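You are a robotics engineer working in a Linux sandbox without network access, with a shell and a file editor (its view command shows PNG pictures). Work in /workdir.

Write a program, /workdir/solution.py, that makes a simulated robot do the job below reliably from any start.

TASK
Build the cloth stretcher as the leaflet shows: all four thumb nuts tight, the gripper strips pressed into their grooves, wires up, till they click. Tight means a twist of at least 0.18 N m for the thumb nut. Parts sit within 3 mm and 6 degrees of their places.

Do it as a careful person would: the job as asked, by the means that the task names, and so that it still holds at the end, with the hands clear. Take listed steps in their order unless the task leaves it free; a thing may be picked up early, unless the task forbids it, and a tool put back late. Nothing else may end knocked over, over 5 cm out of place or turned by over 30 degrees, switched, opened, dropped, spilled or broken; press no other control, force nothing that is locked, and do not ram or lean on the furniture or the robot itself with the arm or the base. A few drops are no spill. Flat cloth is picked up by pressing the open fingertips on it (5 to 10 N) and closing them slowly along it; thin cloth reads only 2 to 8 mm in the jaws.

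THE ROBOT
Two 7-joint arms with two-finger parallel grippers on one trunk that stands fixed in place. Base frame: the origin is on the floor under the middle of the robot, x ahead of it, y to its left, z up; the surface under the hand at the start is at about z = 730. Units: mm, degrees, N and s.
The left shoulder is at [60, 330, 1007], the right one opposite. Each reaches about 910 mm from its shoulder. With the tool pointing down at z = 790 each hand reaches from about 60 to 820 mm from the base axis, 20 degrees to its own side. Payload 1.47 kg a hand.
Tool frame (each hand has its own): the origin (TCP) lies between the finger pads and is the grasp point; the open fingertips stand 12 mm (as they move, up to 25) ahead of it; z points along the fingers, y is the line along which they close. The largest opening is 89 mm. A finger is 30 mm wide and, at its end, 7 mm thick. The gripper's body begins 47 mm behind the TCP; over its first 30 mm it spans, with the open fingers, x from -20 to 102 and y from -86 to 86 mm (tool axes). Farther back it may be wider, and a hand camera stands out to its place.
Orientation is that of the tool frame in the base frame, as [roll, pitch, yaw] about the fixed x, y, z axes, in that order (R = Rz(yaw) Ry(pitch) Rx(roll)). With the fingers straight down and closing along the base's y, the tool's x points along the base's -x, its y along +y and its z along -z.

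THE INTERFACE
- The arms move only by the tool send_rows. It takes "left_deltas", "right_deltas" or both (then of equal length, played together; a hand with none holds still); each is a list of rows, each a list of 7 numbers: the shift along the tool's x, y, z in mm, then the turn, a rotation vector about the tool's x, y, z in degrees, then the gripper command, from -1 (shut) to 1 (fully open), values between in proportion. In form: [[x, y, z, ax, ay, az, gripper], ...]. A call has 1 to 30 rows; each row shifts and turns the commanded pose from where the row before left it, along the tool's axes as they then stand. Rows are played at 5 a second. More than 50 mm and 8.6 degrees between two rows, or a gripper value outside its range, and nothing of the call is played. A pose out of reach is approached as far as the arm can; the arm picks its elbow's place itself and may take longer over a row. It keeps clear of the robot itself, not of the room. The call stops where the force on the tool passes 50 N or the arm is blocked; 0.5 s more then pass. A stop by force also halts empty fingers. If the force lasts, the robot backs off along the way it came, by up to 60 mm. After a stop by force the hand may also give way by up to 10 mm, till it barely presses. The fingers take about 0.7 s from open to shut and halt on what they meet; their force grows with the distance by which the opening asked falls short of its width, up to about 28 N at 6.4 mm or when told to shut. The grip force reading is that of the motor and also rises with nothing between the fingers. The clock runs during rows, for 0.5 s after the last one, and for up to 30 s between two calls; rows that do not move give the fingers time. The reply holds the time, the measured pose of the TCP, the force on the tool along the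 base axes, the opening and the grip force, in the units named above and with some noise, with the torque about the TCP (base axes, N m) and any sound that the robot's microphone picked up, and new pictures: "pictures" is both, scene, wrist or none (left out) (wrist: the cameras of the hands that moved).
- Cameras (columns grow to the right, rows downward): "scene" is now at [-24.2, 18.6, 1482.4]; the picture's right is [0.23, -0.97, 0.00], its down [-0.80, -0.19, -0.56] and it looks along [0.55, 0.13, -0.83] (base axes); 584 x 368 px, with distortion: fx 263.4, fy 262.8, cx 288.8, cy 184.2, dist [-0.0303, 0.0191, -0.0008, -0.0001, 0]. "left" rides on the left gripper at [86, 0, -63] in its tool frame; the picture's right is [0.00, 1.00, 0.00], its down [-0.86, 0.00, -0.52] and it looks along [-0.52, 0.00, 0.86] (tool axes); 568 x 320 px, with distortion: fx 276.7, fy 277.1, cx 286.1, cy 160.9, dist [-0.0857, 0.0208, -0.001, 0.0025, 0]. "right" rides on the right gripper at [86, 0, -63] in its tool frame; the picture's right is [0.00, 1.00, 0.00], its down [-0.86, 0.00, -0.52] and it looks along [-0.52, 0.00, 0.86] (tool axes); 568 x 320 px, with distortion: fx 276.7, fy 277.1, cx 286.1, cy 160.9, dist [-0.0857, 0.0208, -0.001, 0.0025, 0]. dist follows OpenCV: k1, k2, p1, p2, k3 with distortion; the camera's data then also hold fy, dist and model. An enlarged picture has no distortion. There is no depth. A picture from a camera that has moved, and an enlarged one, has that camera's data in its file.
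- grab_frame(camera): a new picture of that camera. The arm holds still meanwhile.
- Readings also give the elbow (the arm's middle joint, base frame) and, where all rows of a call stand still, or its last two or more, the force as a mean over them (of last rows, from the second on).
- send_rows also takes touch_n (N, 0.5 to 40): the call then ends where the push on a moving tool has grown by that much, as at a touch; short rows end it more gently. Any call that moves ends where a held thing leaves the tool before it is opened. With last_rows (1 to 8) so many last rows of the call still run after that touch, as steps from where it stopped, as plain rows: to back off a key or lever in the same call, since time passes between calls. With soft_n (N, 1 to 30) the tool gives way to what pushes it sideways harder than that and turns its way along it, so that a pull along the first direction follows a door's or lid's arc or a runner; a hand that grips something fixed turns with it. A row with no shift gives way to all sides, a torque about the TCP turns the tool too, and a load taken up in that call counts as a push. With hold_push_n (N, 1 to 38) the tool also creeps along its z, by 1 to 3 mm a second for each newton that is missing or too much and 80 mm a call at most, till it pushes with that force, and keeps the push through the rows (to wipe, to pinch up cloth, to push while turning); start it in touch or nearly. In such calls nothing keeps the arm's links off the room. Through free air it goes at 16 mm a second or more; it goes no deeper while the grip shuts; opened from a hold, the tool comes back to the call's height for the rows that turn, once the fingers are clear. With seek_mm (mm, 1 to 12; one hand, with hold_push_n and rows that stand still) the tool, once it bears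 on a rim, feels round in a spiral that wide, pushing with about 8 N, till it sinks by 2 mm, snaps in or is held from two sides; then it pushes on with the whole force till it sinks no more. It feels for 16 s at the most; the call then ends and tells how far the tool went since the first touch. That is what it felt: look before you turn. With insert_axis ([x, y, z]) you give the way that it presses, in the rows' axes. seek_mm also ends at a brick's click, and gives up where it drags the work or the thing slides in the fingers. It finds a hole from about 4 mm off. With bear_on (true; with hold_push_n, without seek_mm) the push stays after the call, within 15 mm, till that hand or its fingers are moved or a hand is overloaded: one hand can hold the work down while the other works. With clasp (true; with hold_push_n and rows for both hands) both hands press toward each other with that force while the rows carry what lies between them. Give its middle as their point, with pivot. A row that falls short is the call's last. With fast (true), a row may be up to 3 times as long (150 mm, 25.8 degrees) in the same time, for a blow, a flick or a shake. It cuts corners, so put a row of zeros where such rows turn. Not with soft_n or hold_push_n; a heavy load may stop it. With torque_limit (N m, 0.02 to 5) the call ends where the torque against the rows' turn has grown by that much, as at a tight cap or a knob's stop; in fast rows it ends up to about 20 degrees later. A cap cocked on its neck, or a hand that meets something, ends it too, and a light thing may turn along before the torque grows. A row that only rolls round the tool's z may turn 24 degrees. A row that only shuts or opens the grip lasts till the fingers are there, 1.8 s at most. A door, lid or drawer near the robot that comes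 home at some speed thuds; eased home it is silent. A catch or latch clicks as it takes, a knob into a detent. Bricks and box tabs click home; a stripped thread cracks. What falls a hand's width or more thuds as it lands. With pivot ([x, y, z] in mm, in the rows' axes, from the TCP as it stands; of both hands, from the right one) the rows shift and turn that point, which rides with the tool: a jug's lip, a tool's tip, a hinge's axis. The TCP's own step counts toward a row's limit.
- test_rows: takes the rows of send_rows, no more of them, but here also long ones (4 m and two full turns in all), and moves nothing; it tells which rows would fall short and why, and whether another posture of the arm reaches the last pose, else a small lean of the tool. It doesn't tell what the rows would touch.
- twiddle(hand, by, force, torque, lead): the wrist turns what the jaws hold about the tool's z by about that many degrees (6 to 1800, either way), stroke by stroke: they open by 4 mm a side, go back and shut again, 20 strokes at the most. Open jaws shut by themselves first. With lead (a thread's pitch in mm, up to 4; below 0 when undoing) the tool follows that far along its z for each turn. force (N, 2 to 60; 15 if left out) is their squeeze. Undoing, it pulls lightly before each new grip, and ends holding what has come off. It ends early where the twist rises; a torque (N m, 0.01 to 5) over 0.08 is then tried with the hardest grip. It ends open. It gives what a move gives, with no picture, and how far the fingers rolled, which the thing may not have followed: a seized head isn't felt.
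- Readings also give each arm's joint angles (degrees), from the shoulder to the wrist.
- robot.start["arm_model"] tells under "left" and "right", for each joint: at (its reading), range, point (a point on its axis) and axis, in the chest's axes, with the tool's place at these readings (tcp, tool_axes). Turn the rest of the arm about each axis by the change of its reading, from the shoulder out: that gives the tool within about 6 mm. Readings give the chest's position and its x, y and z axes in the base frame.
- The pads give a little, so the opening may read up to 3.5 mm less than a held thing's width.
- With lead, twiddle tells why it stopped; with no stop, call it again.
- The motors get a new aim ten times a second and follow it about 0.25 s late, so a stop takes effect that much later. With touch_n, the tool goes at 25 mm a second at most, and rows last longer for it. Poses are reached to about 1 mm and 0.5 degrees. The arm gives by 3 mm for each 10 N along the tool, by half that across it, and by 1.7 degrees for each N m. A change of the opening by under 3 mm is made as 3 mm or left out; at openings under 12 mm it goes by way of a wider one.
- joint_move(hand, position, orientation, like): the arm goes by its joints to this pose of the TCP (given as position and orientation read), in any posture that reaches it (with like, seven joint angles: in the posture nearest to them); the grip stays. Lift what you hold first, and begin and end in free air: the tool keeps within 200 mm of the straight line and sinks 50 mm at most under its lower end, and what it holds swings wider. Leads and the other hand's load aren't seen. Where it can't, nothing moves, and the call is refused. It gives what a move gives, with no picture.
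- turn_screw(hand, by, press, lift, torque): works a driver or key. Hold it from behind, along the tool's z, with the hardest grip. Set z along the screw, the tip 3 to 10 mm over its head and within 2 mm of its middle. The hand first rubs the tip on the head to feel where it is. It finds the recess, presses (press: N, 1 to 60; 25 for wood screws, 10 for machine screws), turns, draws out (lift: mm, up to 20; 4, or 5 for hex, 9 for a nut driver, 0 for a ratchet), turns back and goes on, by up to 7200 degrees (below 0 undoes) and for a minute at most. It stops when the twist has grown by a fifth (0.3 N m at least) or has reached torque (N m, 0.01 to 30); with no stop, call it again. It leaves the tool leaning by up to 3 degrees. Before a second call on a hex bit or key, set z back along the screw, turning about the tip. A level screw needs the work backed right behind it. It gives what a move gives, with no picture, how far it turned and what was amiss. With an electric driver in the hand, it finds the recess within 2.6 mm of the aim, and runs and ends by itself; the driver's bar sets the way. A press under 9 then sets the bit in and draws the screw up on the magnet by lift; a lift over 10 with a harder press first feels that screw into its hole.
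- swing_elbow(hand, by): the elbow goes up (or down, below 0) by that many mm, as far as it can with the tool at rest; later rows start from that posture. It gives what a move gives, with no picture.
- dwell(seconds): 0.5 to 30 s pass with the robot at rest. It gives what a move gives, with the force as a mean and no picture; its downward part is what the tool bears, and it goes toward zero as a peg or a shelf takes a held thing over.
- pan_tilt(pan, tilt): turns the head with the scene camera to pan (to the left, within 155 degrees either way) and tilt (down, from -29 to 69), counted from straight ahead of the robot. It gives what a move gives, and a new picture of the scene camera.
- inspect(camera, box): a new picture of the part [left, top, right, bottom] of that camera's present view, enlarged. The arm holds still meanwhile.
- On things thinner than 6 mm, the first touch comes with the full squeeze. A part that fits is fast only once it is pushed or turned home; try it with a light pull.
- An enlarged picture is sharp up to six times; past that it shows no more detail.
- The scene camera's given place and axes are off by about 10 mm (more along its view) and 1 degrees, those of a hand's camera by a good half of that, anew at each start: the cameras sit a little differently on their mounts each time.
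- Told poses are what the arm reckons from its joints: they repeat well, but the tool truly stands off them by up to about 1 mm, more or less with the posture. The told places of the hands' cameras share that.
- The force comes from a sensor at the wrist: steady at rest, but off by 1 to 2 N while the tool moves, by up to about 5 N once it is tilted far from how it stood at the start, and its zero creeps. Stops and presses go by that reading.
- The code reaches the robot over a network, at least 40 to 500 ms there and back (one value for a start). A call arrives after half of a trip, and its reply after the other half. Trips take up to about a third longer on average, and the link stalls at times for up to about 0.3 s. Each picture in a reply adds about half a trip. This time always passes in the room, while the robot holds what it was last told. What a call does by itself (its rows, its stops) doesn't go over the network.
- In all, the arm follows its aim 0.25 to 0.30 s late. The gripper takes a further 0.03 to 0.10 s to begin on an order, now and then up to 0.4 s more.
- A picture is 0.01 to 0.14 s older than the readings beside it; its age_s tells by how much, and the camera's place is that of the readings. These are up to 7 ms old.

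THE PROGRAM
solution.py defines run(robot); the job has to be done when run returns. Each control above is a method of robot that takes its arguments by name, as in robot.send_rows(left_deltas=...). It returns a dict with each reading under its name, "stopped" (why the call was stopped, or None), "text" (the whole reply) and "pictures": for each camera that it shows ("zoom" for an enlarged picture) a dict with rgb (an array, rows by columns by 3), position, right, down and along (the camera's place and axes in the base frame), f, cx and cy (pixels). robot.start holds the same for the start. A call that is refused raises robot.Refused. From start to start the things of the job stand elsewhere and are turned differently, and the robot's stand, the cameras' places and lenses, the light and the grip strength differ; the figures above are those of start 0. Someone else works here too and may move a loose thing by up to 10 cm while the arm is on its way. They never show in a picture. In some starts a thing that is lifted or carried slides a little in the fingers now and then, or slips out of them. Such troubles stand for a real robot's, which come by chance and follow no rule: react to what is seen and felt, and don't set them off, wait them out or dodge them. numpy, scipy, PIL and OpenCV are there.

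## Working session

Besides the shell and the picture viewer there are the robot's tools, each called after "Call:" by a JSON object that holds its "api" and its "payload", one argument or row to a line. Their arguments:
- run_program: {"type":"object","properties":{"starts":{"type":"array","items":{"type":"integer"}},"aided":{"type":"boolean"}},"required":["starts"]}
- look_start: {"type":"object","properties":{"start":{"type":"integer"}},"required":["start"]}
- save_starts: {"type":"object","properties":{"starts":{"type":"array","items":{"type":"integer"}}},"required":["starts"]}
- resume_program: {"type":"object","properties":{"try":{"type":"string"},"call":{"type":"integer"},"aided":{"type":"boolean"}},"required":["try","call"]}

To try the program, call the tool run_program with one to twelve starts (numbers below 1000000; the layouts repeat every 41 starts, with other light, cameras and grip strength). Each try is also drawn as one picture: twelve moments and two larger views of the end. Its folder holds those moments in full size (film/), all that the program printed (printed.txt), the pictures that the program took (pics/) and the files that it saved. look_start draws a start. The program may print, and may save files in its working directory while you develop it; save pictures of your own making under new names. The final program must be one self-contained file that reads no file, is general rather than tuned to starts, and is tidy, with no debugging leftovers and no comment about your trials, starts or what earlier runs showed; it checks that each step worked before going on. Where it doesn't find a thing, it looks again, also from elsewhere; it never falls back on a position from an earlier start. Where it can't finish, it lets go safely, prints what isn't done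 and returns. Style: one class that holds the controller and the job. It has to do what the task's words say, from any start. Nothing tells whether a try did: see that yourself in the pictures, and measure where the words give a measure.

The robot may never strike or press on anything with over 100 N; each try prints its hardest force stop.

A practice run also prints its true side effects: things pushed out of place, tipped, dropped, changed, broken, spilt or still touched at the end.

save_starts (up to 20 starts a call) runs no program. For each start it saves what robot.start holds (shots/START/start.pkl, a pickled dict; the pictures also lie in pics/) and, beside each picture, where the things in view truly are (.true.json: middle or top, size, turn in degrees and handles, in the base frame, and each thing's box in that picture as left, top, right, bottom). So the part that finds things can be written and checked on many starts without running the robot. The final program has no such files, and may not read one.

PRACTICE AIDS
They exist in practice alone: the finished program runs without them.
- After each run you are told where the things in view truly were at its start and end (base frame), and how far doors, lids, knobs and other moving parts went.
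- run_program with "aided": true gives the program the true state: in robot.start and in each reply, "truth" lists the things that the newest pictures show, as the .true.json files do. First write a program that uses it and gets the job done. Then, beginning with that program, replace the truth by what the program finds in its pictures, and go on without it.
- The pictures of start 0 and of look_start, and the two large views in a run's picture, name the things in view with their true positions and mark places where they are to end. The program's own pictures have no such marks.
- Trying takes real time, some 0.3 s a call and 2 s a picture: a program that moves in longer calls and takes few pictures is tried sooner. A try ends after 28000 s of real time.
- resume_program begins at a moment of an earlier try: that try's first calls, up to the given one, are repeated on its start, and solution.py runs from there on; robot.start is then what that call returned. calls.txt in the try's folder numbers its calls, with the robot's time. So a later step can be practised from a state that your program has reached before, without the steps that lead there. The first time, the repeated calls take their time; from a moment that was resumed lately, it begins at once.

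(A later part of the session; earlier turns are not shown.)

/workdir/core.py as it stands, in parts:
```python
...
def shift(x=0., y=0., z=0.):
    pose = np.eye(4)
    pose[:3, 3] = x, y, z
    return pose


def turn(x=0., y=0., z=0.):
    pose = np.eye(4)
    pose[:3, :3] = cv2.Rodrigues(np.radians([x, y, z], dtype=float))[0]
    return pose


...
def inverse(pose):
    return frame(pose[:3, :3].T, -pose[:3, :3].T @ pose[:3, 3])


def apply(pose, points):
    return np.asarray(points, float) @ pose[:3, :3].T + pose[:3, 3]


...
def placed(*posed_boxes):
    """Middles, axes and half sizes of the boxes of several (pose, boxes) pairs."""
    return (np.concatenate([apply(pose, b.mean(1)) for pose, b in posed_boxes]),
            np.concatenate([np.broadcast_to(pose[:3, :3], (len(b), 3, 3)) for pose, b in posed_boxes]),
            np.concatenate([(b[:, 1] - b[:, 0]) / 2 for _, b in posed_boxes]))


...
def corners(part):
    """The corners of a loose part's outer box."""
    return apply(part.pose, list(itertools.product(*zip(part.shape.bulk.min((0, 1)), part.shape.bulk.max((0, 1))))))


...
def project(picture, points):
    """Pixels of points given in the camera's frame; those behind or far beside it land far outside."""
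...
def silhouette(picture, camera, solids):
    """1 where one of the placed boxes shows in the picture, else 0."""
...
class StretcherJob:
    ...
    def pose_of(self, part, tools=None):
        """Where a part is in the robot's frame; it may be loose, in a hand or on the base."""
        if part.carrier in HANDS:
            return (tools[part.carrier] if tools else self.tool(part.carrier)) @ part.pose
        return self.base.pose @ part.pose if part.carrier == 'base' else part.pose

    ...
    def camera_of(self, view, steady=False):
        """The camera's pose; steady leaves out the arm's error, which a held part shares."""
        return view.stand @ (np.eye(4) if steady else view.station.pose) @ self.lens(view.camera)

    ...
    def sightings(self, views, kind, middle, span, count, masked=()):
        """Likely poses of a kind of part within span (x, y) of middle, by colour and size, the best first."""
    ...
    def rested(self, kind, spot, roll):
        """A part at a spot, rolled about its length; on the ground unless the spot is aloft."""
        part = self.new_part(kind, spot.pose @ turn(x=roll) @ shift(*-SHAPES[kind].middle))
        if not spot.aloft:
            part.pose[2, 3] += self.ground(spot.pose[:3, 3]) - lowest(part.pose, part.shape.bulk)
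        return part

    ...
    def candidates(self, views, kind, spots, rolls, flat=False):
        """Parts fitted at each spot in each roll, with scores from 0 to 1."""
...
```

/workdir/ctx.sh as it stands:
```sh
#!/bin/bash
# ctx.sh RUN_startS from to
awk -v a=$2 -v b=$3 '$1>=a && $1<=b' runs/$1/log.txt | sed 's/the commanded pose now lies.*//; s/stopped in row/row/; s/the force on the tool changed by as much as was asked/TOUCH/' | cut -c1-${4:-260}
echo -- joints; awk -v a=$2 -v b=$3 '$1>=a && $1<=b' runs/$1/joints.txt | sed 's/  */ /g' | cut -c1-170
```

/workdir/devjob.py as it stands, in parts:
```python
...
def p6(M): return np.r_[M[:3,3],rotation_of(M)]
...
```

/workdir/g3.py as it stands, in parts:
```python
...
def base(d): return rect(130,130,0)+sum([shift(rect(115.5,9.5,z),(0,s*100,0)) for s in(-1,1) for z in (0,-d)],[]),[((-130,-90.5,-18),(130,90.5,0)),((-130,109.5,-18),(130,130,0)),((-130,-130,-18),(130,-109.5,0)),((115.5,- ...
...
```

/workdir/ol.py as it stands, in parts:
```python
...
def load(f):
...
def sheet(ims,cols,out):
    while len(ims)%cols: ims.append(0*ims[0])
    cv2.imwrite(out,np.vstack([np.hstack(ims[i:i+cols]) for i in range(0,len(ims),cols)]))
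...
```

```bash
cd /workdir; ./ctx.sh 034_start60 650 692 260
```

```text
652 t1135 seated? nut {share=0.42 count=100} 0.14
652 t1135 seated? nut {share=0.36 count=99} 0.05
652 t1135 seated? nut {share=0.31 count=98} 0.11
652 t1135 seated? nut {share=0.31 count=105} 0.08
652 t1135 stock 2.88 st[ 740 -298]0.99 st[ 740 -348]0.97 st[ 499 -445]0.94 st[ 528 -294]0.86 nu[ 602 -451]1.00 nu[ 605 -504]0.71 nu[ 574 -214]0.81 nu[ 814 -408]0.62 3
652 t1135 room cpu 0.19
652 t1135 ADD nut cpu 276.35 real 1184.96
656 t1149 identify {kind=nut pose=[ 566.89 -220.96  749.83   -4.7  -124.87 -127.  ] tint=0.96} {share=0.94 count=145} tilt 89.06
656 t1149 ASIDE nut
656 t1149 way_down cpu 0.36
656 t1149 take nut left {tool=[  2.11  35.18   6.65  90.29  85.02 -57.58] cost=5.24} 40.00 6.46 [0. 0. 0.]
663 t1161 TROUBLE the fingers did not close well on the nut
666 t1168 UNWIND left (-95.00 -35.10 31.30 134.30 18.10 77.20 -17.70)
678 t1172 seated? nut {share=0.42 count=100} 0.14
678 t1172 seated? nut {share=0.36 count=99} 0.05
678 t1172 seated? nut {share=0.35 count=98} 0.10
678 t1172 seated? nut {share=0.37 count=105} 0.09
678 t1172 stock 3.28 st[ 740 -348]0.99 st[ 500 -446]0.99 st[ 741 -298]0.96 st[ 527 -294]0.84 nu[ 602 -452]1.00 nu[ 811 -407]1.00 nu[ 605 -503]0.73 nu[ 581 -214]0.79 3
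678 t1172 room cpu 0.13
678 t1172 ADD nut cpu 282.33 real 1211.19
682 t1186 identify {kind=nut pose=[ 576.64 -221.96  749.88   -6.32 -124.27 -127.34] tint=0.96} {share=0.92 count=166} tilt 88.66
682 t1186 ASIDE nut
682 t1186 way_down cpu 0.42
682 t1186 take nut left {tool=[  2.63  35.2    6.89  91.32  84.74 -57.8 ] cost=5.24} 40.00 8.99 [0. 0. 0.]
689 t1198 TROUBLE the fingers did not close well on the nut
-- joints
653 left [ 29.4 43.1 29. 87.2 -60.1 40.8 74.4] 1190.1 [707.66 -48.19 854.15 16.52 -25.95 32.24] 77 [0.39 0.32]
655 left [ 13.8 59.1 57.4 74.5 -58.6 58.7 -93.2] 1133.0 [ 710.67 -48.31 854.91 1.71 -15.65 -121.19] 128 [0.68 0.03]
657 left [ 8.7 64.2 55.3 70.8 -37.8 49.2 -33.7] 1108.1 [728.22 -45.84 835.43 -16.98 -16.96 -45.03] 114 [ 0.64 -0.32]
666 left [-95. -35.1 31.3 134.3 18.1 77.2 -17.7] 1271.8 [ 330. 55. 1019.98 0. 0. -0. ] 108 [ 0.96 -0. ]
679 left [ 26.1 45.2 34.1 85.3 -63.6 43.7 75. ] 1182.0 [712.41 -47.75 856.78 16.52 -25.96 32.23] 88 [0.4 0.32]
681 left [ 20.2 60.9 55.3 66.4 -60.2 64.5 -78. ] 1123.2 [ 723.55 -48.64 857.64 6.23 -14.08 -105.28] 111 [0.74 0.12]
683 left [ 9. 67.6 58.6 66.3 -41.9 52.6 -33.9] 1093.1 [735.99 -45.33 835.57 -17.33 -16.61 -46.21] 114 [ 0.66 -0.32]
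```

```bash
cd /workdir; sed -n 655,664p runs/034_start60/calls.txt | cut -c1-400; ls runs/034_start60/pics | sed -n 1,3p; ls runs/034_start60/pics | grep -E '^(65[0-9]|66[0-9]|68[0-9])' | grep png; cat mont.py
```

```text
655 1148.7 s send_rows
656 1148.9 s inspect
657 1152.5 s send_rows
658 1152.7 s grab_frame
659 1154.2 s send_rows
660 1156.3 s send_rows
661 1157.6 s send_rows
662 1159.3 s send_rows
663 1161.1 s send_rows
664 1162.0 s send_rows
000_left.json
000_left.png
000_right.json
650_left.png
655_left.png
658_left.png
659_zoom.png
660_zoom.png
661_zoom.png
665_left.png
666_zoom.png
667_zoom.png
668_zoom.png
680_zoom.png
682_right.png
687_right.png
import sys,cv2,numpy as np
def mont(files,out,cols=2,scale=1.0):
    ims=[cv2.imread(f) if isinstance(f,str) else f for f in files]
    if scale!=1: ims=[cv2.resize(i,None,fx=scale,fy=scale,interpolation=cv2.INTER_CUBIC if scale>1 else cv2.INTER_AREA) for i in ims]
    H=max(i.shape[0] for i in ims);W=max(i.shape[1] for i in ims)
    rows=(len(ims)+cols-1)//cols
    M=np.zeros((rows*H,cols*W,3),np.uint8)
    for k,i in enumerate(ims):
        M[k//cols*H:k//cols*H+i.shape[0],k%cols*W:k%cols*W+i.shape[1]]=i
    cv2.imwrite(out,M)
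if __name__=='__main__':
    mont(sys.argv[4:],sys.argv[1],int(sys.argv[2]),float(sys.argv[3]))
```

```bash
cd /workdir; ls runs/034_start60/pics | grep png | awk -F_ '{print}' | tr '\n' ' ' | cut -c1-3000 | tail -c 1500; echo; ls runs/034_start60/ov | grep -E '^06[5-8]' | tr '\n' ' '
```

```text
png 211_zoom.png 212_zoom.png 213_zoom.png 214_zoom.png 217_right.png 219_right.png 221_right.png 225_zoom.png 226_zoom.png 227_zoom.png 228_zoom.png 230_left.png 233_right.png 237_left.png 239_zoom.png 240_zoom.png 241_zoom.png 242_zoom.png 247_left.png 250_left.png 252_left.png 256_zoom.png 257_zoom.png 258_zoom.png 259_zoom.png 261_right.png 264_left.png 267_right.png 270_zoom.png 271_zoom.png 272_zoom.png 273_zoom.png 276_left.png 279_right.png 281_right.png 284_zoom.png 285_zoom.png 286_zoom.png 287_zoom.png 289_right.png 291_right.png 293_right.png 295_zoom.png 296_zoom.png 297_zoom.png 298_zoom.png 301_right.png 303_right.png 305_right.png 312_zoom.png 313_zoom.png 314_zoom.png 315_zoom.png 317_left.png 319_left.png 321_left.png 323_zoom.png 324_zoom.png 325_zoom.png 326_zoom.png 329_left.png 331_left.png 333_left.png 335_zoom.png 337_zoom.png 340_zoom.png 342_zoom.png 346_zoom.png 347_zoom.png 348_zoom.png 349_zoom.png 350_zoom.png 351_zoom.png 352_zoom.png 353_zoom.png 354_scene.png 356_zoom.png 358_zoom.png 364_zoom.png 365_zoom.png 366_zoom.png 367_zoom.png 369_left.png 373_right.png 376_left.png 379_zoom.png 381_zoom.png 388_zoom.png 390_zoom.png 396_right.png 402_right.png 404_right.png 406_left.png 416_left.png 418_left.png 426_zoom.png 428_zoom.png 434_left.png 439_left.png 443_left.png 444_zoom.png 445_zoom.png 446_zoom.png 450_left.png 451_zoom.png 452_zoom.png 453_zoom.png 456_left.png 457_zoom.png 458_zoom.png 459_zoom.png 462_left.png 463_zoom.png 464_zoo

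0652_stock_0.jpg 0652_stock_1.jpg 0652_stock_2.jpg 0652_stock_3.jpg 0652_stock_4.jpg 0652_stock_5.jpg 0652_stock_6.jpg 0652_stock_7.jpg 0656_id_0.jpg 0656_id_1.jpg 0678_stock_0.jpg 0678_stock_1.jpg 0678_stock_2.jpg 0678_stock_3.jpg 0678_stock_4.jpg 0678_stock_5.jpg 0678_stock_6.jpg 0678_stock_7.jpg 0682_id_0.jpg 0682_id_1.jpg 
```

```bash
cd /workdir; python3 mont.py /tmp/a.png 2 0.9 runs/034_start60/ov/0656_id_0.jpg runs/034_start60/ov/0656_id_1.jpg runs/034_start60/ov/0682_id_0.jpg runs/034_start60/ov/0682_id_1.jpg; ls runs/034_start60/pics | grep png | tail -30 | tr '\n' ' '; ls runs/034_start60/pics | wc -l
```

```text
917_zoom.png 918_zoom.png 919_zoom.png 920_scene.png 922_zoom.png 924_zoom.png 926_zoom.png 928_zoom.png 930_right.png 935_right.png 937_right.png 947_zoom.png 949_zoom.png 951_left.png 956_left.png 958_left.png 964_zoom.png 966_zoom.png 969_left.png 974_left.png 976_left.png 977_zoom.png 981_left.png 982_zoom.png 985_left.png 986_zoom.png 988_left.png 989_zoom.png 996_left.png 997_zoom.png 916
```

View /tmp/a.png

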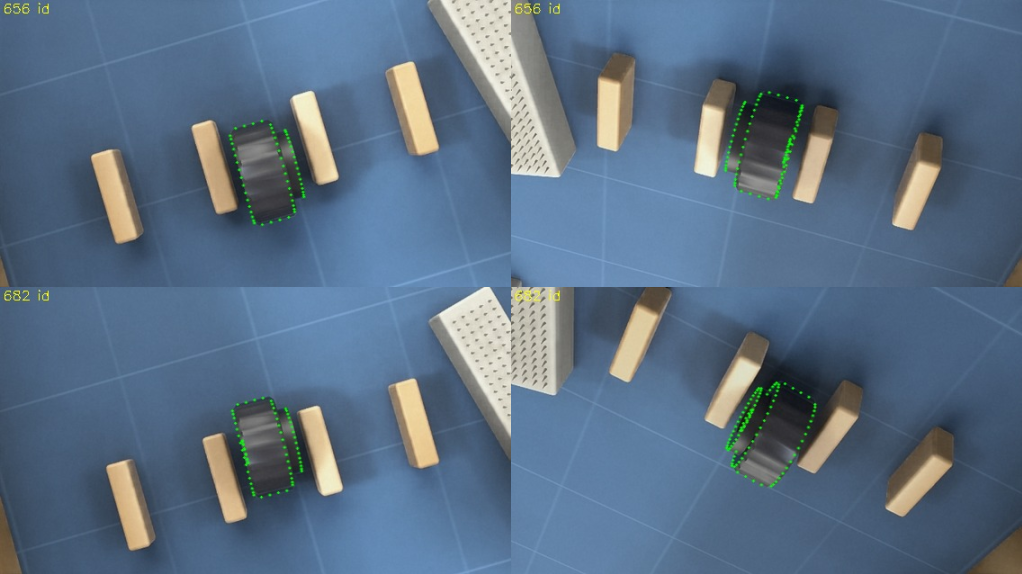

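```bash
cd /workdir; for a in "41 400 460" "42 515 526" "42 600 612" "60 880 900"; do set -- $a; grep -E 'identify|take|TROUBLE|put_down|DROP|DRAG' runs/034_start$1/log.txt | awk -v a=$2 -v b=$3 '$1>=a && $1<=b' | cut -c1-170; echo; done
```

```text
404 t605 identify {kind=nut pose=[426.25 -20.15 751.69 180.     0.29   0.  ] tint=0.90} {share=0.97 count=215} tilt 180.00
404 t605 take nut left {tool=[ -5.25   9.02 -14.73  31.21  54.25 -54.05] cost=6.50} 40.00 7.10 [0. 0. 0.]
411 t618 taken w 25.50
411 t618 put_down left [525.99 -42.42 757.65 -14.58 108.18 100.84]
425 t643 identify {kind=nut pose=[523.62 -42.74 750.3   14.25 117.88 123.05] tint=0.98} {share=0.96 count=144} tilt 87.62
425 t643 take nut right {tool=[  0.35  31.     8.29  70.54 -71.35  67.67] cost=3.60} 40.00 4.56 [0. 0. 0.]
432 t666 TROUBLE the fingers did not close well on the nut
448 t684 identify {kind=nut pose=[534.22 -44.91 750.88 -88.76   8.74 -12.93] tint=0.91} {share=0.93 count=206} tilt 88.94
448 t684 take nut left {tool=[  1.38 -30.84   7.57 -68.15 -71.27 -66.9 ] cost=3.60} 40.00 4.57 [0. 0. 0.]
455 t708 TROUBLE the fingers did not close well on the nut

524 t935 identify {kind=nut pose=[351.36 125.61 749.41  88.6   21.6   19.61] tint=0.78} {share=0.96 count=158} tilt 90.60
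524 t935 take nut left {tool=[ -0.62  30.82   6.68  69.68 -68.3   70.41] cost=3.60} 40.00 4.65 [0. 0. 0.]

611 t1103 identify {kind=nut pose=[ 355.85  132.84  750.2   -13.86  113.38 -110.39] tint=0.82} {share=0.95 count=168} tilt 89.96
611 t1103 take nut left {tool=[ -4.32 -30.45   7.02 -75.21 -65.3  -75.16] cost=3.60} 40.00 7.03 [0. 0. 0.]

892 t1755 identify {kind=nut pose=[545.74 193.17 749.18  73.17  59.63  53.96] tint=0.78} {share=0.91 count=157} tilt 89.75
892 t1755 take nut left {tool=[ -1.7   21.66   7.09  72.76 -67.28  72.45] cost=1.20} 40.00 1.55 [0. 0. 0.]
899 t1774 taken w 24.00
899 t1774 put_down left [554.98 168.21 748.45  29.25  -9.53 -44.01]
```

```bash
cd /workdir; cat ol.py; ls runs/034_start58/st | tr '\n' ' ' | cut -c1-1200; grep -E 'TROUBLE|DROP|stock|SWEEP' runs/034_start58/log.txt | cut -c1-250 | head -12
```

```text
"""offline helpers for st/*.pkl"""
import sys,glob,pickle
sys.path.insert(0,'/workdir')
from devjob import *
class R: Refused=Exception
def load(f):
    d=f.rsplit('/st/',1)[0]
    st,V,_=pickle.load(open(f,'rb'))
    fs=sorted(glob.glob(d+'/st/*stock.pkl'))
    r=R();r.start=pickle.load(open(fs[0],'rb'))[2] if fs else pickle.load(open('/workdir/shots/0/start.pkl','rb'))
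    j=StretcherJob(r);vars(j).update(st);j.note=lambda*a:print(*[fmt(x) for x in a])
    for p in j.parts+[j.mat]: p.shape=SHAPES[p.kind]
    for x in j.fixtures:
        if x.boxes.shape==LEAFLET.shape and np.allclose(x.boxes,LEAFLET): x.boxes=LEAFLET
    for v in V:
        if not hasattr(v,'limbs'): v.limbs=[]
    return j,V
def crop(j,v,parts,point,half=14,size=420):
    cam=j.camera_of(v);c=project(v.picture,apply(inverse(cam),point[None]))[0]
    sc=v.picture['f']/apply(inverse(cam),point)[2];k=size/(2*half*sc)
    M=np.array([[k,0,size/2-k*c[0]],[0,k,size/2-k*c[1]]])
    im=cv2.warpAffine(np.ascontiguousarray(v.picture['rgb'][...,::-1]),M,(size,size),flags=cv2.INTER_CUBIC)
    im=(255*(im/255.)**.7).astype(np.uint8)
    for p in parts:
        P,_,cam=j.visible(v,p,j.bystanders(parts))
        for u in project(v.picture,apply(inverse(cam),P)):
            u=M@np.r_[u,1];cv2.circle(im,tuple(int(a) for a in u*16),24,(0,0,255) if p.carrier in HANDS else(0,255,0),-1,cv2.LINE_AA,4)
    return im
def sheet(ims,cols,out):
    while len(ims)%cols: ims.append(0*ims[0])
    cv2.imwrite(out,np.vstack([np.hstack(ims[i:i+cols]) for i in range(0,len(ims),cols)]))
def settool(j,h,T):
    j.reading[h+'_position']=T[:3,3].tolist();j.reading[h+'_orientation']=Rotation.from_matrix(T[:3,:3]).as_euler('xyz',degrees=True).tolist()
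0044_room.pkl 0044_stock.pkl 0048_aside.pkl 0048_id.pkl 0055_feel.pkl 0057_feel.pkl 0061_add.pkl 0065_id.pkl 0076_feel.pkl 0082_base.pkl 0089_base.pkl 0095_base.pkl 0101_add.pkl 0101_base.pkl 0101_room.pkl 0106_id.pkl 0113_feel.pkl 0119_base.pkl 0126_base.pkl 0132_base.pkl 0138_add.pkl 0138_base.pkl 0138_room.pkl 0143_id.pkl 0150_feel.pkl 0163_base.pkl 0164_stock.pkl 0168_id.pkl 0182_base.pkl 0182_sweep.pkl 0187_aside.pkl 0187_id.pkl 0187_room.pkl 0195_feel.pkl 0200_feel.pkl 0209_feel.pkl 0211_feel.pkl 0215_add.pkl 0220_id.pkl 0232_feel.pkl 0238_base.pkl 0246_base.pkl 0252_base.pkl 0258_base.pkl 0258_room.pkl 0258_slide.pkl 0262_base.pkl 0270_add.pkl 0270_base.pkl 0274_id.pkl 0281_feel.pkl 0287_base.pkl 0294_base.pkl 0300_add.pkl 0300_base.pkl 0300_room.pkl 0305_id.pkl 0312_feel.pkl 0326_base.pkl 0327_stock.pkl 0331_id.pkl 0346_base.pkl 0346_sweep.pkl 0360_sweep.pkl 0371_sweep.pkl 0386_sweep.pkl 0397_sweep.pkl 0411_sweep.pkl 0424_sweep.pkl 0435_sweep.pkl 0446_sweep.pkl 0461_sweep.pkl 0472_add.pkl 0472_room.pkl 0472_sweep.pkl 0484_base.pkl 0485_stock.pkl 0489_id.pkl 0504_base.pkl 0504_sweep.pkl 0518_sweep.pkl 0529_sweep.pkl 0543_sweep.pkl 0554_sweep.pkl 0568_sweep.pkl 0581_sweep.pkl
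44 t51 stock 8.48 ch[ 653 -139]0.96 ch[ 656 -194]0.93 si[548 368]0.99 si[624 369]0.98 cr[698 368]0.99 cr[808 445]0.96 br[654 211]0.95 st[ 661 -321]0.99 st[ 742 -249]0.93 st[ 614 -456]0.93 st[ 809 -384]0.87 nu[ 705 -467]1.00 nu[ 768 -439]1.00 nu[ 484 
152 t197 DROP brace at [ 3.61 67.6 141.17]
152 t197 TROUBLE dropped on purpose
168 t215 SWEEP (brace)
187 t259 stock 28.44 si[623 369]0.99 si[548 368]0.98 cr[698 368]0.98 cr[809 446]0.95 st[ 662 -321]1.00 st[ 742 -249]0.99 st[ 614 -457]0.90 st[ 806 -383]0.89 nu[ 706 -467]1.00 nu[ 769 -440]1.00 nu[ 483 -355]1.00 nu[ 776 -342]1.00 br[656 86]0.92 3
314 t464 DROP cross rail at [155.86 119.2 215.8 ]
314 t464 TROUBLE dropped on purpose
331 t483 SWEEP (cross rail)
472 t789 stock 137.99 si[624 369]0.99 si[547 368]0.98 st[ 662 -322]1.00 st[ 741 -249]0.98 st[ 615 -458]0.96 st[ 808 -384]0.89 nu[ 705 -467]1.00 nu[ 769 -440]1.00 nu[ 782 -343]1.00 nu[ 478 -351]1.00 3
489 t821 SWEEP (cross rail)
629 t1133 stock 149.43 si[547 368]0.98 si[623 368]0.98 st[ 741 -249]1.00 st[ 662 -322]1.00 st[ 613 -456]0.97 st[ 808 -384]0.89 nu[ 704 -466]1.00 nu[ 767 -439]1.00 nu[ 782 -343]1.00 nu[ 478 -351]1.00 3
629 t1133 TROUBLE no loose cross rail is in sight
```

```bash
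cd /workdir; cat > t32.py <<'E'
from ol import *
j,V=load('runs/034_start58/st/0346_sweep.pkl')
ims=[]
for v in V:
    im=np.ascontiguousarray(v.picture['rgb'][...,::-1]);cam=j.camera_of(v)
    p=j.rested('cross rail',Spot(shift(762,164,740)@turn(z=140)),0)
    for u in project(v.picture,apply(inverse(cam),corners(p))): cv2.circle(im,tuple(int(a) for a in u),2,(0,0,255),-1)
    m=silhouette(v.picture,cam,placed(*[(f.pose,f.boxes) for f in j.fixtures if f.boxes is LEAFLET]))
    im[m>0]=im[m>0]*.7
    ims.append(im)
print(len(V),j.args,p6(j.base.pose),[p6(f.pose) for f in j.fixtures])
sheet([cv2.resize(i,None,fx=.62,fy=.62) for i in ims],3,'/tmp/a.png')
E
python3 t32.py
```

```text
7 (['cross rail'], array([606.59,  28.48]), (230, 260)) [606.11  28.9  737.35   0.01  -0.03   0.64] [array([652.37,  39.54, 729.29,  -0.  ,   0.01,   0.17]), array([859.4 ,  32.15, 729.27,   0.  ,   0.01,   4.17]), array([ 770.37, -537.46,  729.39,    0.  ,    0.  ,    0.  ])]
```

View /tmp/a.png

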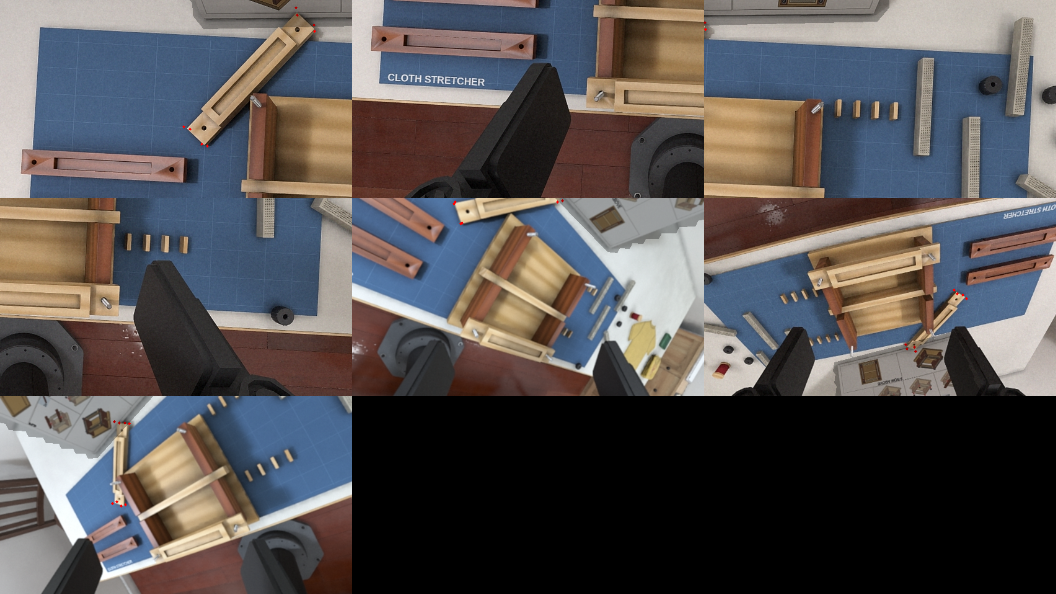

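```bash
cd /workdir; awk '$1>=326 && $1<=346' runs/034_start58/log.txt | cut -c1-200; cat > t33.py <<'E'
from ol import *
j,V=load('runs/034_start58/st/0346_sweep.pkl')
kind='cross rail';kinds,middle,span=j.args
print(j.mirages)
masked = [(j.pose_of(part), part.shape.solid) for part in j.parts if part.carrier not in HANDS]
masked += [(f.pose, f.boxes) for f in j.fixtures if f.boxes is LEAFLET]
spots=j.sightings(V,kind,middle,span,5,masked)
for p in j.candidates(V,kind,spots,(0,)): print(p6(p.pose),p.match,p.fit.share,p.tint,p.score,gap(placed((p.pose,p.shape.solid)),placed(*masked)),gap(placed((p.pose,p.shape.solid)),placed(masked[-1])))
E
python3 t33.py; python3 mont.py /tmp/a.png 2 0.9 runs/034_start58/ov/0331_id_0.jpg runs/034_start58/ov/0331_id_1.jpg
```

```text
327 t470 seated? cross rail {share=0.12 count=341} 0.09
331 t483 identify {kind=nut pose=[ 478.17 -350.28  738.54    3.24    0.28   -0.41] tint=0.92} {share=0.91 count=151} tilt 3.25
331 t483 SWEEP (cross rail)
346 t515 swept [606.59 28.48] 6.22
[]
[761.79 164.54 737.25   0.27   0.26 139.88] 0.48298195 0.9164499130766124 0.9695858955383301 0.9164499130766124 -13.35471083573195 -13.35471083573195
[777.37 189.16 737.58   0.7    4.5  157.85] 0.2999686 0.3897303034056414 0.4691607654094696 0.23311134837317168 -18.56881436690687 -18.56881436690687
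[640.89 228.68 737.76   2.5    3.18 166.37] 0.2177634 0.3253903791446493 0.26556745171546936 0.047411151051655685 -4.934752775851145 60.0
[650.8  268.   736.48  -0.61   1.52 134.7 ] 0.20096941 0.2998248587276781 0.23572884500026703 0.023805324232684815 -12.157904944368092 60.0
```

View /tmp/a.png

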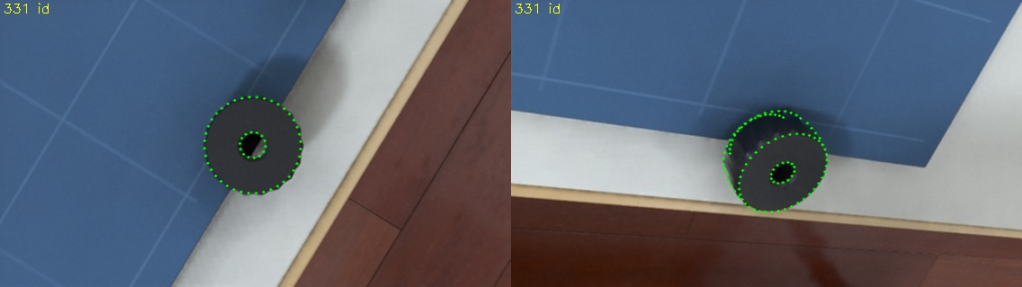

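```bash
cd /workdir; grep -vE 'seated\? .* 0\.[0-3].$|room cpu|way_down' runs/034_start51/log.txt | awk '$1>=1005 && $1<=1160' | grep -E 'TROUBLE|DROP|seated|pressed|confirm|identify|take ' | cut -c1-170; echo; ./ctx.sh 034_start54 330 375 190 | grep -v seated; echo;  ./ctx.sh 034_start55 160 175 190
```

```text
1006 t2384 identify {kind=strip pose=[ 715.77 -248.1   737.76    0.     -0.     -1.29] tint=0.99} {share=0.87 count=203} tilt 0.00
1006 t2384 take strip right {tool=[ -5.18  -0.    34.67 179.01  -0.    18.82] cost=0.66} 30.00 1.29 [0. 0. 0.]
1015 t2400 DROP strip at [ 34.29 42.2 157.1 ]
1015 t2400 TROUBLE dropped on purpose
1027 t2406 seated? strip {share=0.80 count=119} 0.69
1027 t2406 seated? strip {share=0.61 count=106} 0.90
1030 t2417 confirm {share=0.85 count=116} [[-0.25 -1.5 -0.51] [-0.26 -0.75 0.65]]
1033 t2424 pressed  [ 0.4 -0.1 0.3 0. 0.04 0.01] [ 0.31 -0.66 -7.18]
1037 t2428 confirm {share=0.89 count=127} [[-0.33 -1.51 -0.62] [-0.33 -1.28 0.18]]
1040 t2431 confirm {share=0.78 count=120} [[-0.26 -1.37 -0.55] [-0.27 -1.61 -0.21]]
1043 t2438 pressed  [-0.1 0.2 0.3 -0.02 0. 0.01] [ 0.12 -0.2 -7.11]
1047 t2442 confirm {share=0.80 count=119} [[-0.3 -1.28 -0.53] [-0.3 -1.52 -0.21]]
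1050 t2445 confirm {share=0.86 count=109} [[-0.41 0.66 1.08] [-0.41 -0.22 0.81]]
1062 t2468 pressed  [ 5.6 0.3 12.2 -0.14 0.07 0.08] [10.82 0.65 -8.44]
1066 t2471 confirm {share=0.80 count=132} [[-0.43 0.51 0.93] [-0.43 0.04 1.2 ]]
1066 t2471 TROUBLE the strip does not click
1078 t2480 seated? strip {share=0.56 count=108} 0.91
1081 t2490 confirm {share=0.82 count=144} [[-0.34 0.89 1.11] [-0.34 0.5 1.46]]
1084 t2498 pressed  [-0.4 0.1 -0.1 -0.02 -0.05 -0.01] [-0.18 0.15 -7.45]
1088 t2502 confirm {share=0.65 count=172} [[-0.54 -1.69 3.87] [-0.59 -4.65 1.75]]
1088 t2502 TROUBLE the strip does not sit in its place
1100 t2510 seated? strip {share=0.86 count=119} 0.66
1100 t2510 seated? strip {share=0.57 count=108} 0.91
1103 t2520 confirm {share=0.88 count=117} [[-0.25 -1.49 -0.54] [-0.25 -0.81 0.69]]
1106 t2528 pressed  [-0.1 -0.3 -0.5 0.03 -0.03 0.01] [ 0.5 0.4 -7.18]
1110 t2531 confirm {share=0.90 count=125} [[-0.22 -1.43 -0.56] [-0.22 -1.19 0.03]]
1113 t2534 confirm {share=0.79 count=121} [[-0.31 -1.33 -0.67] [-0.31 -1.55 -0.29]]
1116 t2541 pressed  [-0.5 -0.5 0.2 0.08 -0.06 0.03] [ 0.61 0.06 -7.21]
1120 t2546 confirm {share=0.82 count=121} [[-0.36 -1.11 -0.56] [-0.37 -1.47 -0.11]]
1123 t2549 confirm {share=0.86 count=110} [[-0.41 0.66 0.9 ] [-0.42 -0.18 1.04]]
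1127 t2558 pressed  [ 0.3 -0.4 -0.2 0.05 0.04 -0.01] [ 0.01 0.36 -9.74]
1131 t2562 confirm {share=0.76 count=132} [[-0.55 0.71 1.01] [-0.55 0.14 1.08]]
1131 t2562 TROUBLE the strip does not click
1143 t2569 seated? strip {share=0.57 count=108} 0.91
1146 t2579 confirm {share=0.79 count=132} [[-0.4 0.97 1.24] [-0.4 0.49 1.46]]
1149 t2587 pressed  [-0.1 -0.3 -0.3 0.04 0. 0. ] [ 0.48 -0.67 -6.53]
1153 t2590 confirm {share=0.65 count=170} [[-0.52 -1.94 3.78] [-0.56 -4.62 1.97]]
1153 t2590 TROUBLE the strip does not sit in its place

330 t583 identify {kind=nut pose=[ 594.97 -377.85  731.22   -0.      0.     -0.37] tint=1.00} {share=0.84 count=163} tilt 0.00
330 t583 SWEEP (brace)
344 t614 swept [660.21 146.13] 11.57 ({kind=brace pose=[660.68 177.97 824.79  77.56  56.87  55.88] tint=0.97} 0.93)
348 t631 identify {kind=brace pose=[660.48 178.38 823.9   76.41  56.21  56.15] tint=1.00} {share=0.99 count=445} tilt 89.80
348 t631 stock 30.04 si[552 471]1.00 si[628 471]0.98 cr[702 470]0.99 cr[776 469]0.96 st[ 564 -198]0.98 st[ 550 -283]0.98 st[ 741 -198]0.97 st[ 743 -149]0.94 nu[630 -35]1.00 nu[ 610 -238]1.00
348 t631 ASIDE brace
348 t631 ROLL
348 t631 take brace left {tool=[28.   26.15 18.   90.   -0.   -0.  ] cost=0.39} 50.00 0.39 [0. 0. 0.]
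355 t657 feel {share=0.68 count=89} moved [ 0.14 0.08 0.04 0.01 -0.04 0.02]
355 t657 taken w 36.00
355 t657 UNWIND left (-16.50 45.30 42.10 76.90 -30.20 68.90 100.10)
360 t669 feel {share=0.78 count=84} moved [-0.02 0.2 -0.04 0.02 0.45 0.32]
362 t673 TROUBLE the brace is no longer where it was
364 t679 way_down cpu 0.24
364 t679 way_down cpu 0.24
364 t679 put_down left [485.71 291.18 746.95  69.42  69.07  69.06]
366 t683 feel {share=0.84 count=88} moved [-0.08 0.05 4.49 0.09 3.59 0.08]
368 t687  > send_rows {'touch_n': 3} stops so far: 1, the hardest at 50 N | row 5 (left hand): the force on the tool passed its limit at 50 N (the readings are from after the stop); the comm
368 t687 TROUBLE the brace slipped out of the fingers
369 t689  > send_rows {} stops so far: 1, the hardest at 50 N
370 t690  > send_rows {} stops so far: 1, the hardest at 50 N
371 t694  > send_rows {'fast': True} stops so far: 1, the hardest at 50 N
-- joints
331 right [-31. -31.1 -19.6 135. -10.1 74.9 9.7] 1282.9 [ 330. -55. 1020.91 0. 0. -0. ] 61 [ 0.96 -0. ]
332 left [-46.7 -1.5 66.8 111.6 -12.4 40. 26. ] 1299.9 [ 583.84 -18.12 1073.63 8.59 -29.74 16.42] 5 [0.62 0.18]
337 left [-50.4 -2.9 48.1 118.8 32.7 39.7 13.7] 1300.9 [ 560.71 -3.23 1032.17 -16.22 -28.46 40. ] 13 [ 0.53 -0.33]
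339 left [-77.1 -30.8 17.7 134.9 9.1 75. -9.1] 1284.0 [ 330. 55. 1020.91 0. 0. 0. ] 55 [ 0.96 -0. ]
340 right [ 29.7 29.1 20. 71.7 -6.4 69.1 -113.7] 1238.9 [ 657.95 44.85 1034.28 3.92 -11.64 116.79] 26 [0.93 0.07]
342 right [-30.4 -31.3 -19.9 135.3 -10.5 74.7 10.1] 1283.0 [ 330. -55. 1020.91 0. 0. -0. ] 63 [ 0.96 -0. ]
343 left [ 4.7 38.4 56.3 73.3 -62.1 84.6 21.5] 1217.8 [ 653.27 -30.64 1034.41 27.26 -14.35 -9.16] 94 [0.79 0.49]
345 left [-62.6 21.8 82. 117.1 -40.4 33.2 27.8] 1276.0 [592.2 -14.23 999.55 -0.02 -30.96 0.26] 103 [ 0.43 -0. ]
347 left [ -5.1 53.3 52.3 44.9 -41.9 91.7 14.4] 1156.1 [ 679.59 -14.65 1000.35 1.49 -3. 0.27] 55 [1. 0.03]
349 left [-16.8 44.5 43.9 74.5 -30.7 72.7 100.3] 1189.0 [639.24 -11.73 905.02 -0.21 -0.17 84.23] 82 [ 0.92 -0. ]
359 left [ -4.3 8.4 29.6 120.7 55.1 45.8 -13.5] 1290.1 [552.77 -35.86 952.42 -36.45 -26.4 35.9 ] 15 [ 0.35 -0.67]
361 right [ 19.6 -9.2 -1.8 133.2 55.1 54.8 -15.4] 1305.2 [469.32 33.86 988.32 37.43 -25.21 -33.61] 14 [0.44 0.7 ]
364 right [-28.4 -31.4 -21.4 134.9 -11.2 75. 11. ] 1282.9 [ 330. -55. 1020.91 0. 0. -0. ] 68 [ 0.96 -0. ]
365 left [-20.1 13.4 20.9 133.9 -7.5 33.9 96.3] 1281.1 [443.53 -1.37 793.35 -0.42 -0.03 91.42] 24 [ 0.55 -0.01]
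371 left [-39.9 -30.3 -12.4 135.7 -6.3 73.8 6. ] 1286.1 [ 330. 55. 1020.91 0. 0. 0. ] 39 [ 0.96 -0. ]

166 t255 swept [511.6 40.61] 7.01 ({kind=brace pose=[514.89 104.75 812.84 112.78 -28.45 -42.9 ] tint=1.00} 0.88)
171 t274 identify {kind=brace pose=[513.61 105.54 812.23 111.25 -27.79 -43.01] tint=1.00} {share=0.96 count=543} tilt 110.32
171 t274 stock 28.23 si[473 370]0.98 si[373 376]0.95 cr[736 448]0.98 cr[548 369]0.98 st[ 590 -298]1.00 st[ 589 -248]0.99 st[ 352 -263]0.97 st[317 -58]0.85 nu[ 438 -479]1.00 nu[ 448 -429]1.00
171 t274 ASIDE brace
171 t274 ROLL
171 t274 take brace left {tool=[28.   26.15 18.   90.   -0.   -0.  ] cost=0.39} 50.00 0.39 [0. 0. 0.]
-- joints
161 left [-45.6 -29.5 -7.6 135.5 -3.9 73.6 3.9] 1288.1 [ 330. 55. 1020.34 0. 0. 0. ] 23 [ 0.96 -0. ]
162 right [ 29. -4.6 20.9 107.6 0.4 71.7 -125.9] 1302.8 [ 478.26 50.25 1062.26 -1.15 -5.23 125.27] 8 [ 0.95 -0.02]
164 right [-38.7 -30. -13.3 135.2 -7.1 74.4 6.9] 1285.9 [ 330. -55. 1020.34 0. 0. -0. ] 40 [ 0.96 -0. ]
165 left [ 28.8 30.9 41.9 75.8 -50.4 87.3 32.2] 1238.0 [ 613.95 -46.49 1033.75 29.77 -6.96 5.6 ] 66 [0.83 0.51]
167 left [-46.5 -29.2 -6.9 135.2 -3.4 73.9 3.3] 1287.9 [ 330. 55. 1020.34 0. 0. 0. ] 21 [ 0.96 -0. ]
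168 right [ 13.1 -0.5 30.5 124.1 -0.3 25.5 0.1] 1299.8 [ 569.17 43.59 1002.2 -0.34 -30.92 0.26] 2 [ 0.43 -0.01]
170 right [ 30. 42.6 29.8 55.5 -23.5 83.5 9.8] 1191.8 [665.75 44.53 999.55 -3.36 -3.06 0.23] 39 [ 0.99 -0.06]
172 right [-42.3 -30.1 -10.3 135.5 -5.3 74.2 5.2] 1285.9 [ 330. -55. 1020.34 0. 0. -0. ] 32 [ 0.96 -0. ]
173 left [ 16.7 37.5 32.8 86.4 -38.4 84.9 15.7] 1211.7 [544.11 -32.25 869.74 23.69 13.51 -11.02] 73 [0.91 0.34]
```

```bash
cd /workdir; ls runs/034_start54/ov | grep -E '^03[56]' | tr '\n' ' '; awk '$1>=355 && $1<=368' runs/034_start54/res.txt; python3 - <<'E'
import glob,json
for f in sorted(glob.glob('/workdir/runs/034_start54/pics/*.json')):
    n=int(f.split('/')[-1].split('_')[0])
    if 345<n<385: print(f.split('/')[-1],end=' ')
E
```

```text
0355_feel_0.jpg 0360_feel_0.jpg 0366_feel_0.jpg 356.00 0.00 -0.10 0.10 0.49 -0.00 -0.00 -0.00 0.00 0.10 -1.10 0.00 0.01 -0.01
358.00 0.00 0.50 0.00 0.00 0.00 0.00 -0.10 -0.10 -0.10 -0.80 0.03 -0.01 -0.01
359.00 1.00 -2.00 -1.09 0.28 0.11 0.31 0.06 0.50 0.30 -0.10 0.12 0.00 -0.16
361.00 1.00 0.39 -0.11 0.48 -0.03 0.14 -0.05 -1.20 -1.00 0.50 0.04 -0.13 -0.11
363.00 0.00 0.37 -0.38 0.43 -0.02 -0.00 -0.03 0.00 0.00 0.20 -0.02 0.00 0.00
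364.00 1.00 0.62 -0.18 -0.51 0.20 -0.11 -0.00 0.70 1.10 -0.10 -0.05 0.07 0.09
365.00 1.00 0.60 -0.32 -1.25 -0.18 0.12 -0.25 -0.60 0.10 -1.20 -0.20 0.01 0.15
367.00 0.00 0.34 0.27 0.47 -0.29 -0.19 -0.21 -0.20 -0.30 0.40 0.10 -0.04 0.00
346_zoom.json 349_left.json 354_left.json 360_zoom.json 361_zoom.json 362_zoom.json 363_zoom.json 364_zoom.json 365_zoom.json 366_zoom.json 367_zoom.json 368_scene.json 370_zoom.json 372_zoom.json 375_zoom.json 376_zoom.json 377_zoom.json 378_zoom.json 380_left.json 384_right.json 
```

```bash
cd /workdir; ls runs/034_start54/pics | grep png | awk -F_ '$1>=325 && $1<=356' | tr '\n' ' '; python3 mont.py /tmp/a.png 2 0.9 runs/034_start54/ov/0355_feel_0.jpg runs/034_start54/ov/0360_feel_0.jpg runs/034_start54/ov/0366_feel_0.jpg $(ls runs/034_start54/pics/3[2-5]*_right.png | tail -1)
```

```text
325_zoom.png 327_zoom.png 330_zoom.png 331_zoom.png 332_zoom.png 333_zoom.png 335_left.png 339_right.png 342_left.png 344_zoom.png 346_zoom.png 349_left.png 354_left.png 
```

View /tmp/a.png

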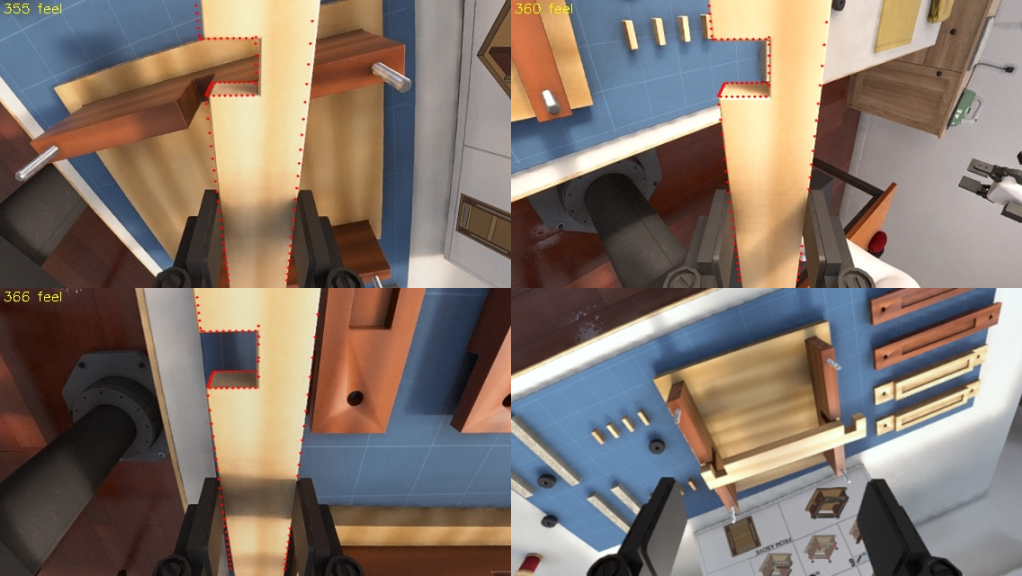

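```bash
cd /workdir; grep -E 'TROUBLE|DROP|confirm|identify|take |put_down|SWEEP' runs/034_start51/log.txt | awk '$1>=735 && $1<=860' | cut -c1-170; ls runs/034_start51/ov | grep -E '^0(7[4-9]|8[0-4]).*_id' | tr '\n' ' '
```

```text
746 t1739 SWEEP (nut)
764 t1792 identify {kind=nut pose=[706.48 122.35 839.38  34.    -0.66  -0.18] tint=0.92} {share=0.89 count=161} tilt 34.00
764 t1792 take nut left {tool=[  0.17   9.56  21.17 108.97 107.06 -33.32] cost=0.00} 40.00 0.32 [0. 0. 0.]
770 t1815 TROUBLE the nut is no longer where it was
782 t1822 SWEEP (nut)
800 t1873 identify {kind=nut pose=[706.67 122.13 838.68  33.26  -1.34  -3.36] tint=0.91} {share=0.89 count=162} tilt 33.28
800 t1873 take nut left {tool=[  0.09   9.39  21.31 108.96 107.88 -32.57] cost=0.00} 40.00 0.40 [0. 0. 0.]
803 t1892 TROUBLE the nut is no longer where it was
815 t1898 SWEEP (nut)
833 t1950 identify {kind=nut pose=[706.32 122.2  838.78  33.59  -0.27  -0.6 ] tint=0.91} {share=0.86 count=161} tilt 33.59
833 t1950 take nut left {tool=[   0.02    9.46   21.25  108.01 -108.3    32.6 ] cost=0.00} 40.00 0.39 [0. 0. 0.]
844 t1980 put_down left [ 575.94 -132.    743.68   30.     -0.17   -0.37]
855 t2003 identify {kind=nut pose=[ 576.15 -132.    737.34   -0.     -0.     -0.79] tint=0.92} {share=0.93 count=152} tilt 0.00
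855 t2003 take nut left {tool=[   0.     -0.     27.25  128.15 -126.4    -0.  ] cost=0.00} 40.00 1.43 [0. 0. 0.]
0764_id_0.jpg 0764_id_1.jpg 0800_id_0.jpg 0800_id_1.jpg 0833_id_0.jpg 0833_id_1.jpg 
```

```bash
cd /workdir; ls runs/034_start51/pics | grep png | awk -F_ '$1>=725 && $1<=810' | tr '\n' ' '; python3 mont.py /tmp/a.png 2 0.9 runs/034_start51/ov/0764_id_0.jpg runs/034_start51/ov/0764_id_1.jpg; sed -n 762,772p runs/034_start51/calls.txt
```

```text
729_right.png 731_right.png 732_zoom.png 736_right.png 737_zoom.png 740_right.png 741_zoom.png 743_right.png 744_zoom.png 751_right.png 752_zoom.png 758_right.png 760_zoom.png 762_zoom.png 764_zoom.png 766_right.png 771_right.png 773_right.png 779_zoom.png 781_zoom.png 784_left.png 789_left.png 795_zoom.png 796_zoom.png 797_zoom.png 798_zoom.png 799_zoom.png 800_zoom.png 801_zoom.png 802_zoom.png 803_scene.png 805_zoom.png 806_zoom.png 807_zoom.png 808_zoom.png 810_left.png 762 1789.3 s inspect
763 1791.7 s send_rows
764 1791.9 s inspect
765 1807.5 s send_rows
766 1808.6 s send_rows
767 1810.4 s joint_move
768 1811.4 s send_rows
769 1815.3 s send_rows
770 1815.6 s grab_frame
771 1816.7 s send_rows
772 1817.9 s send_rows
```

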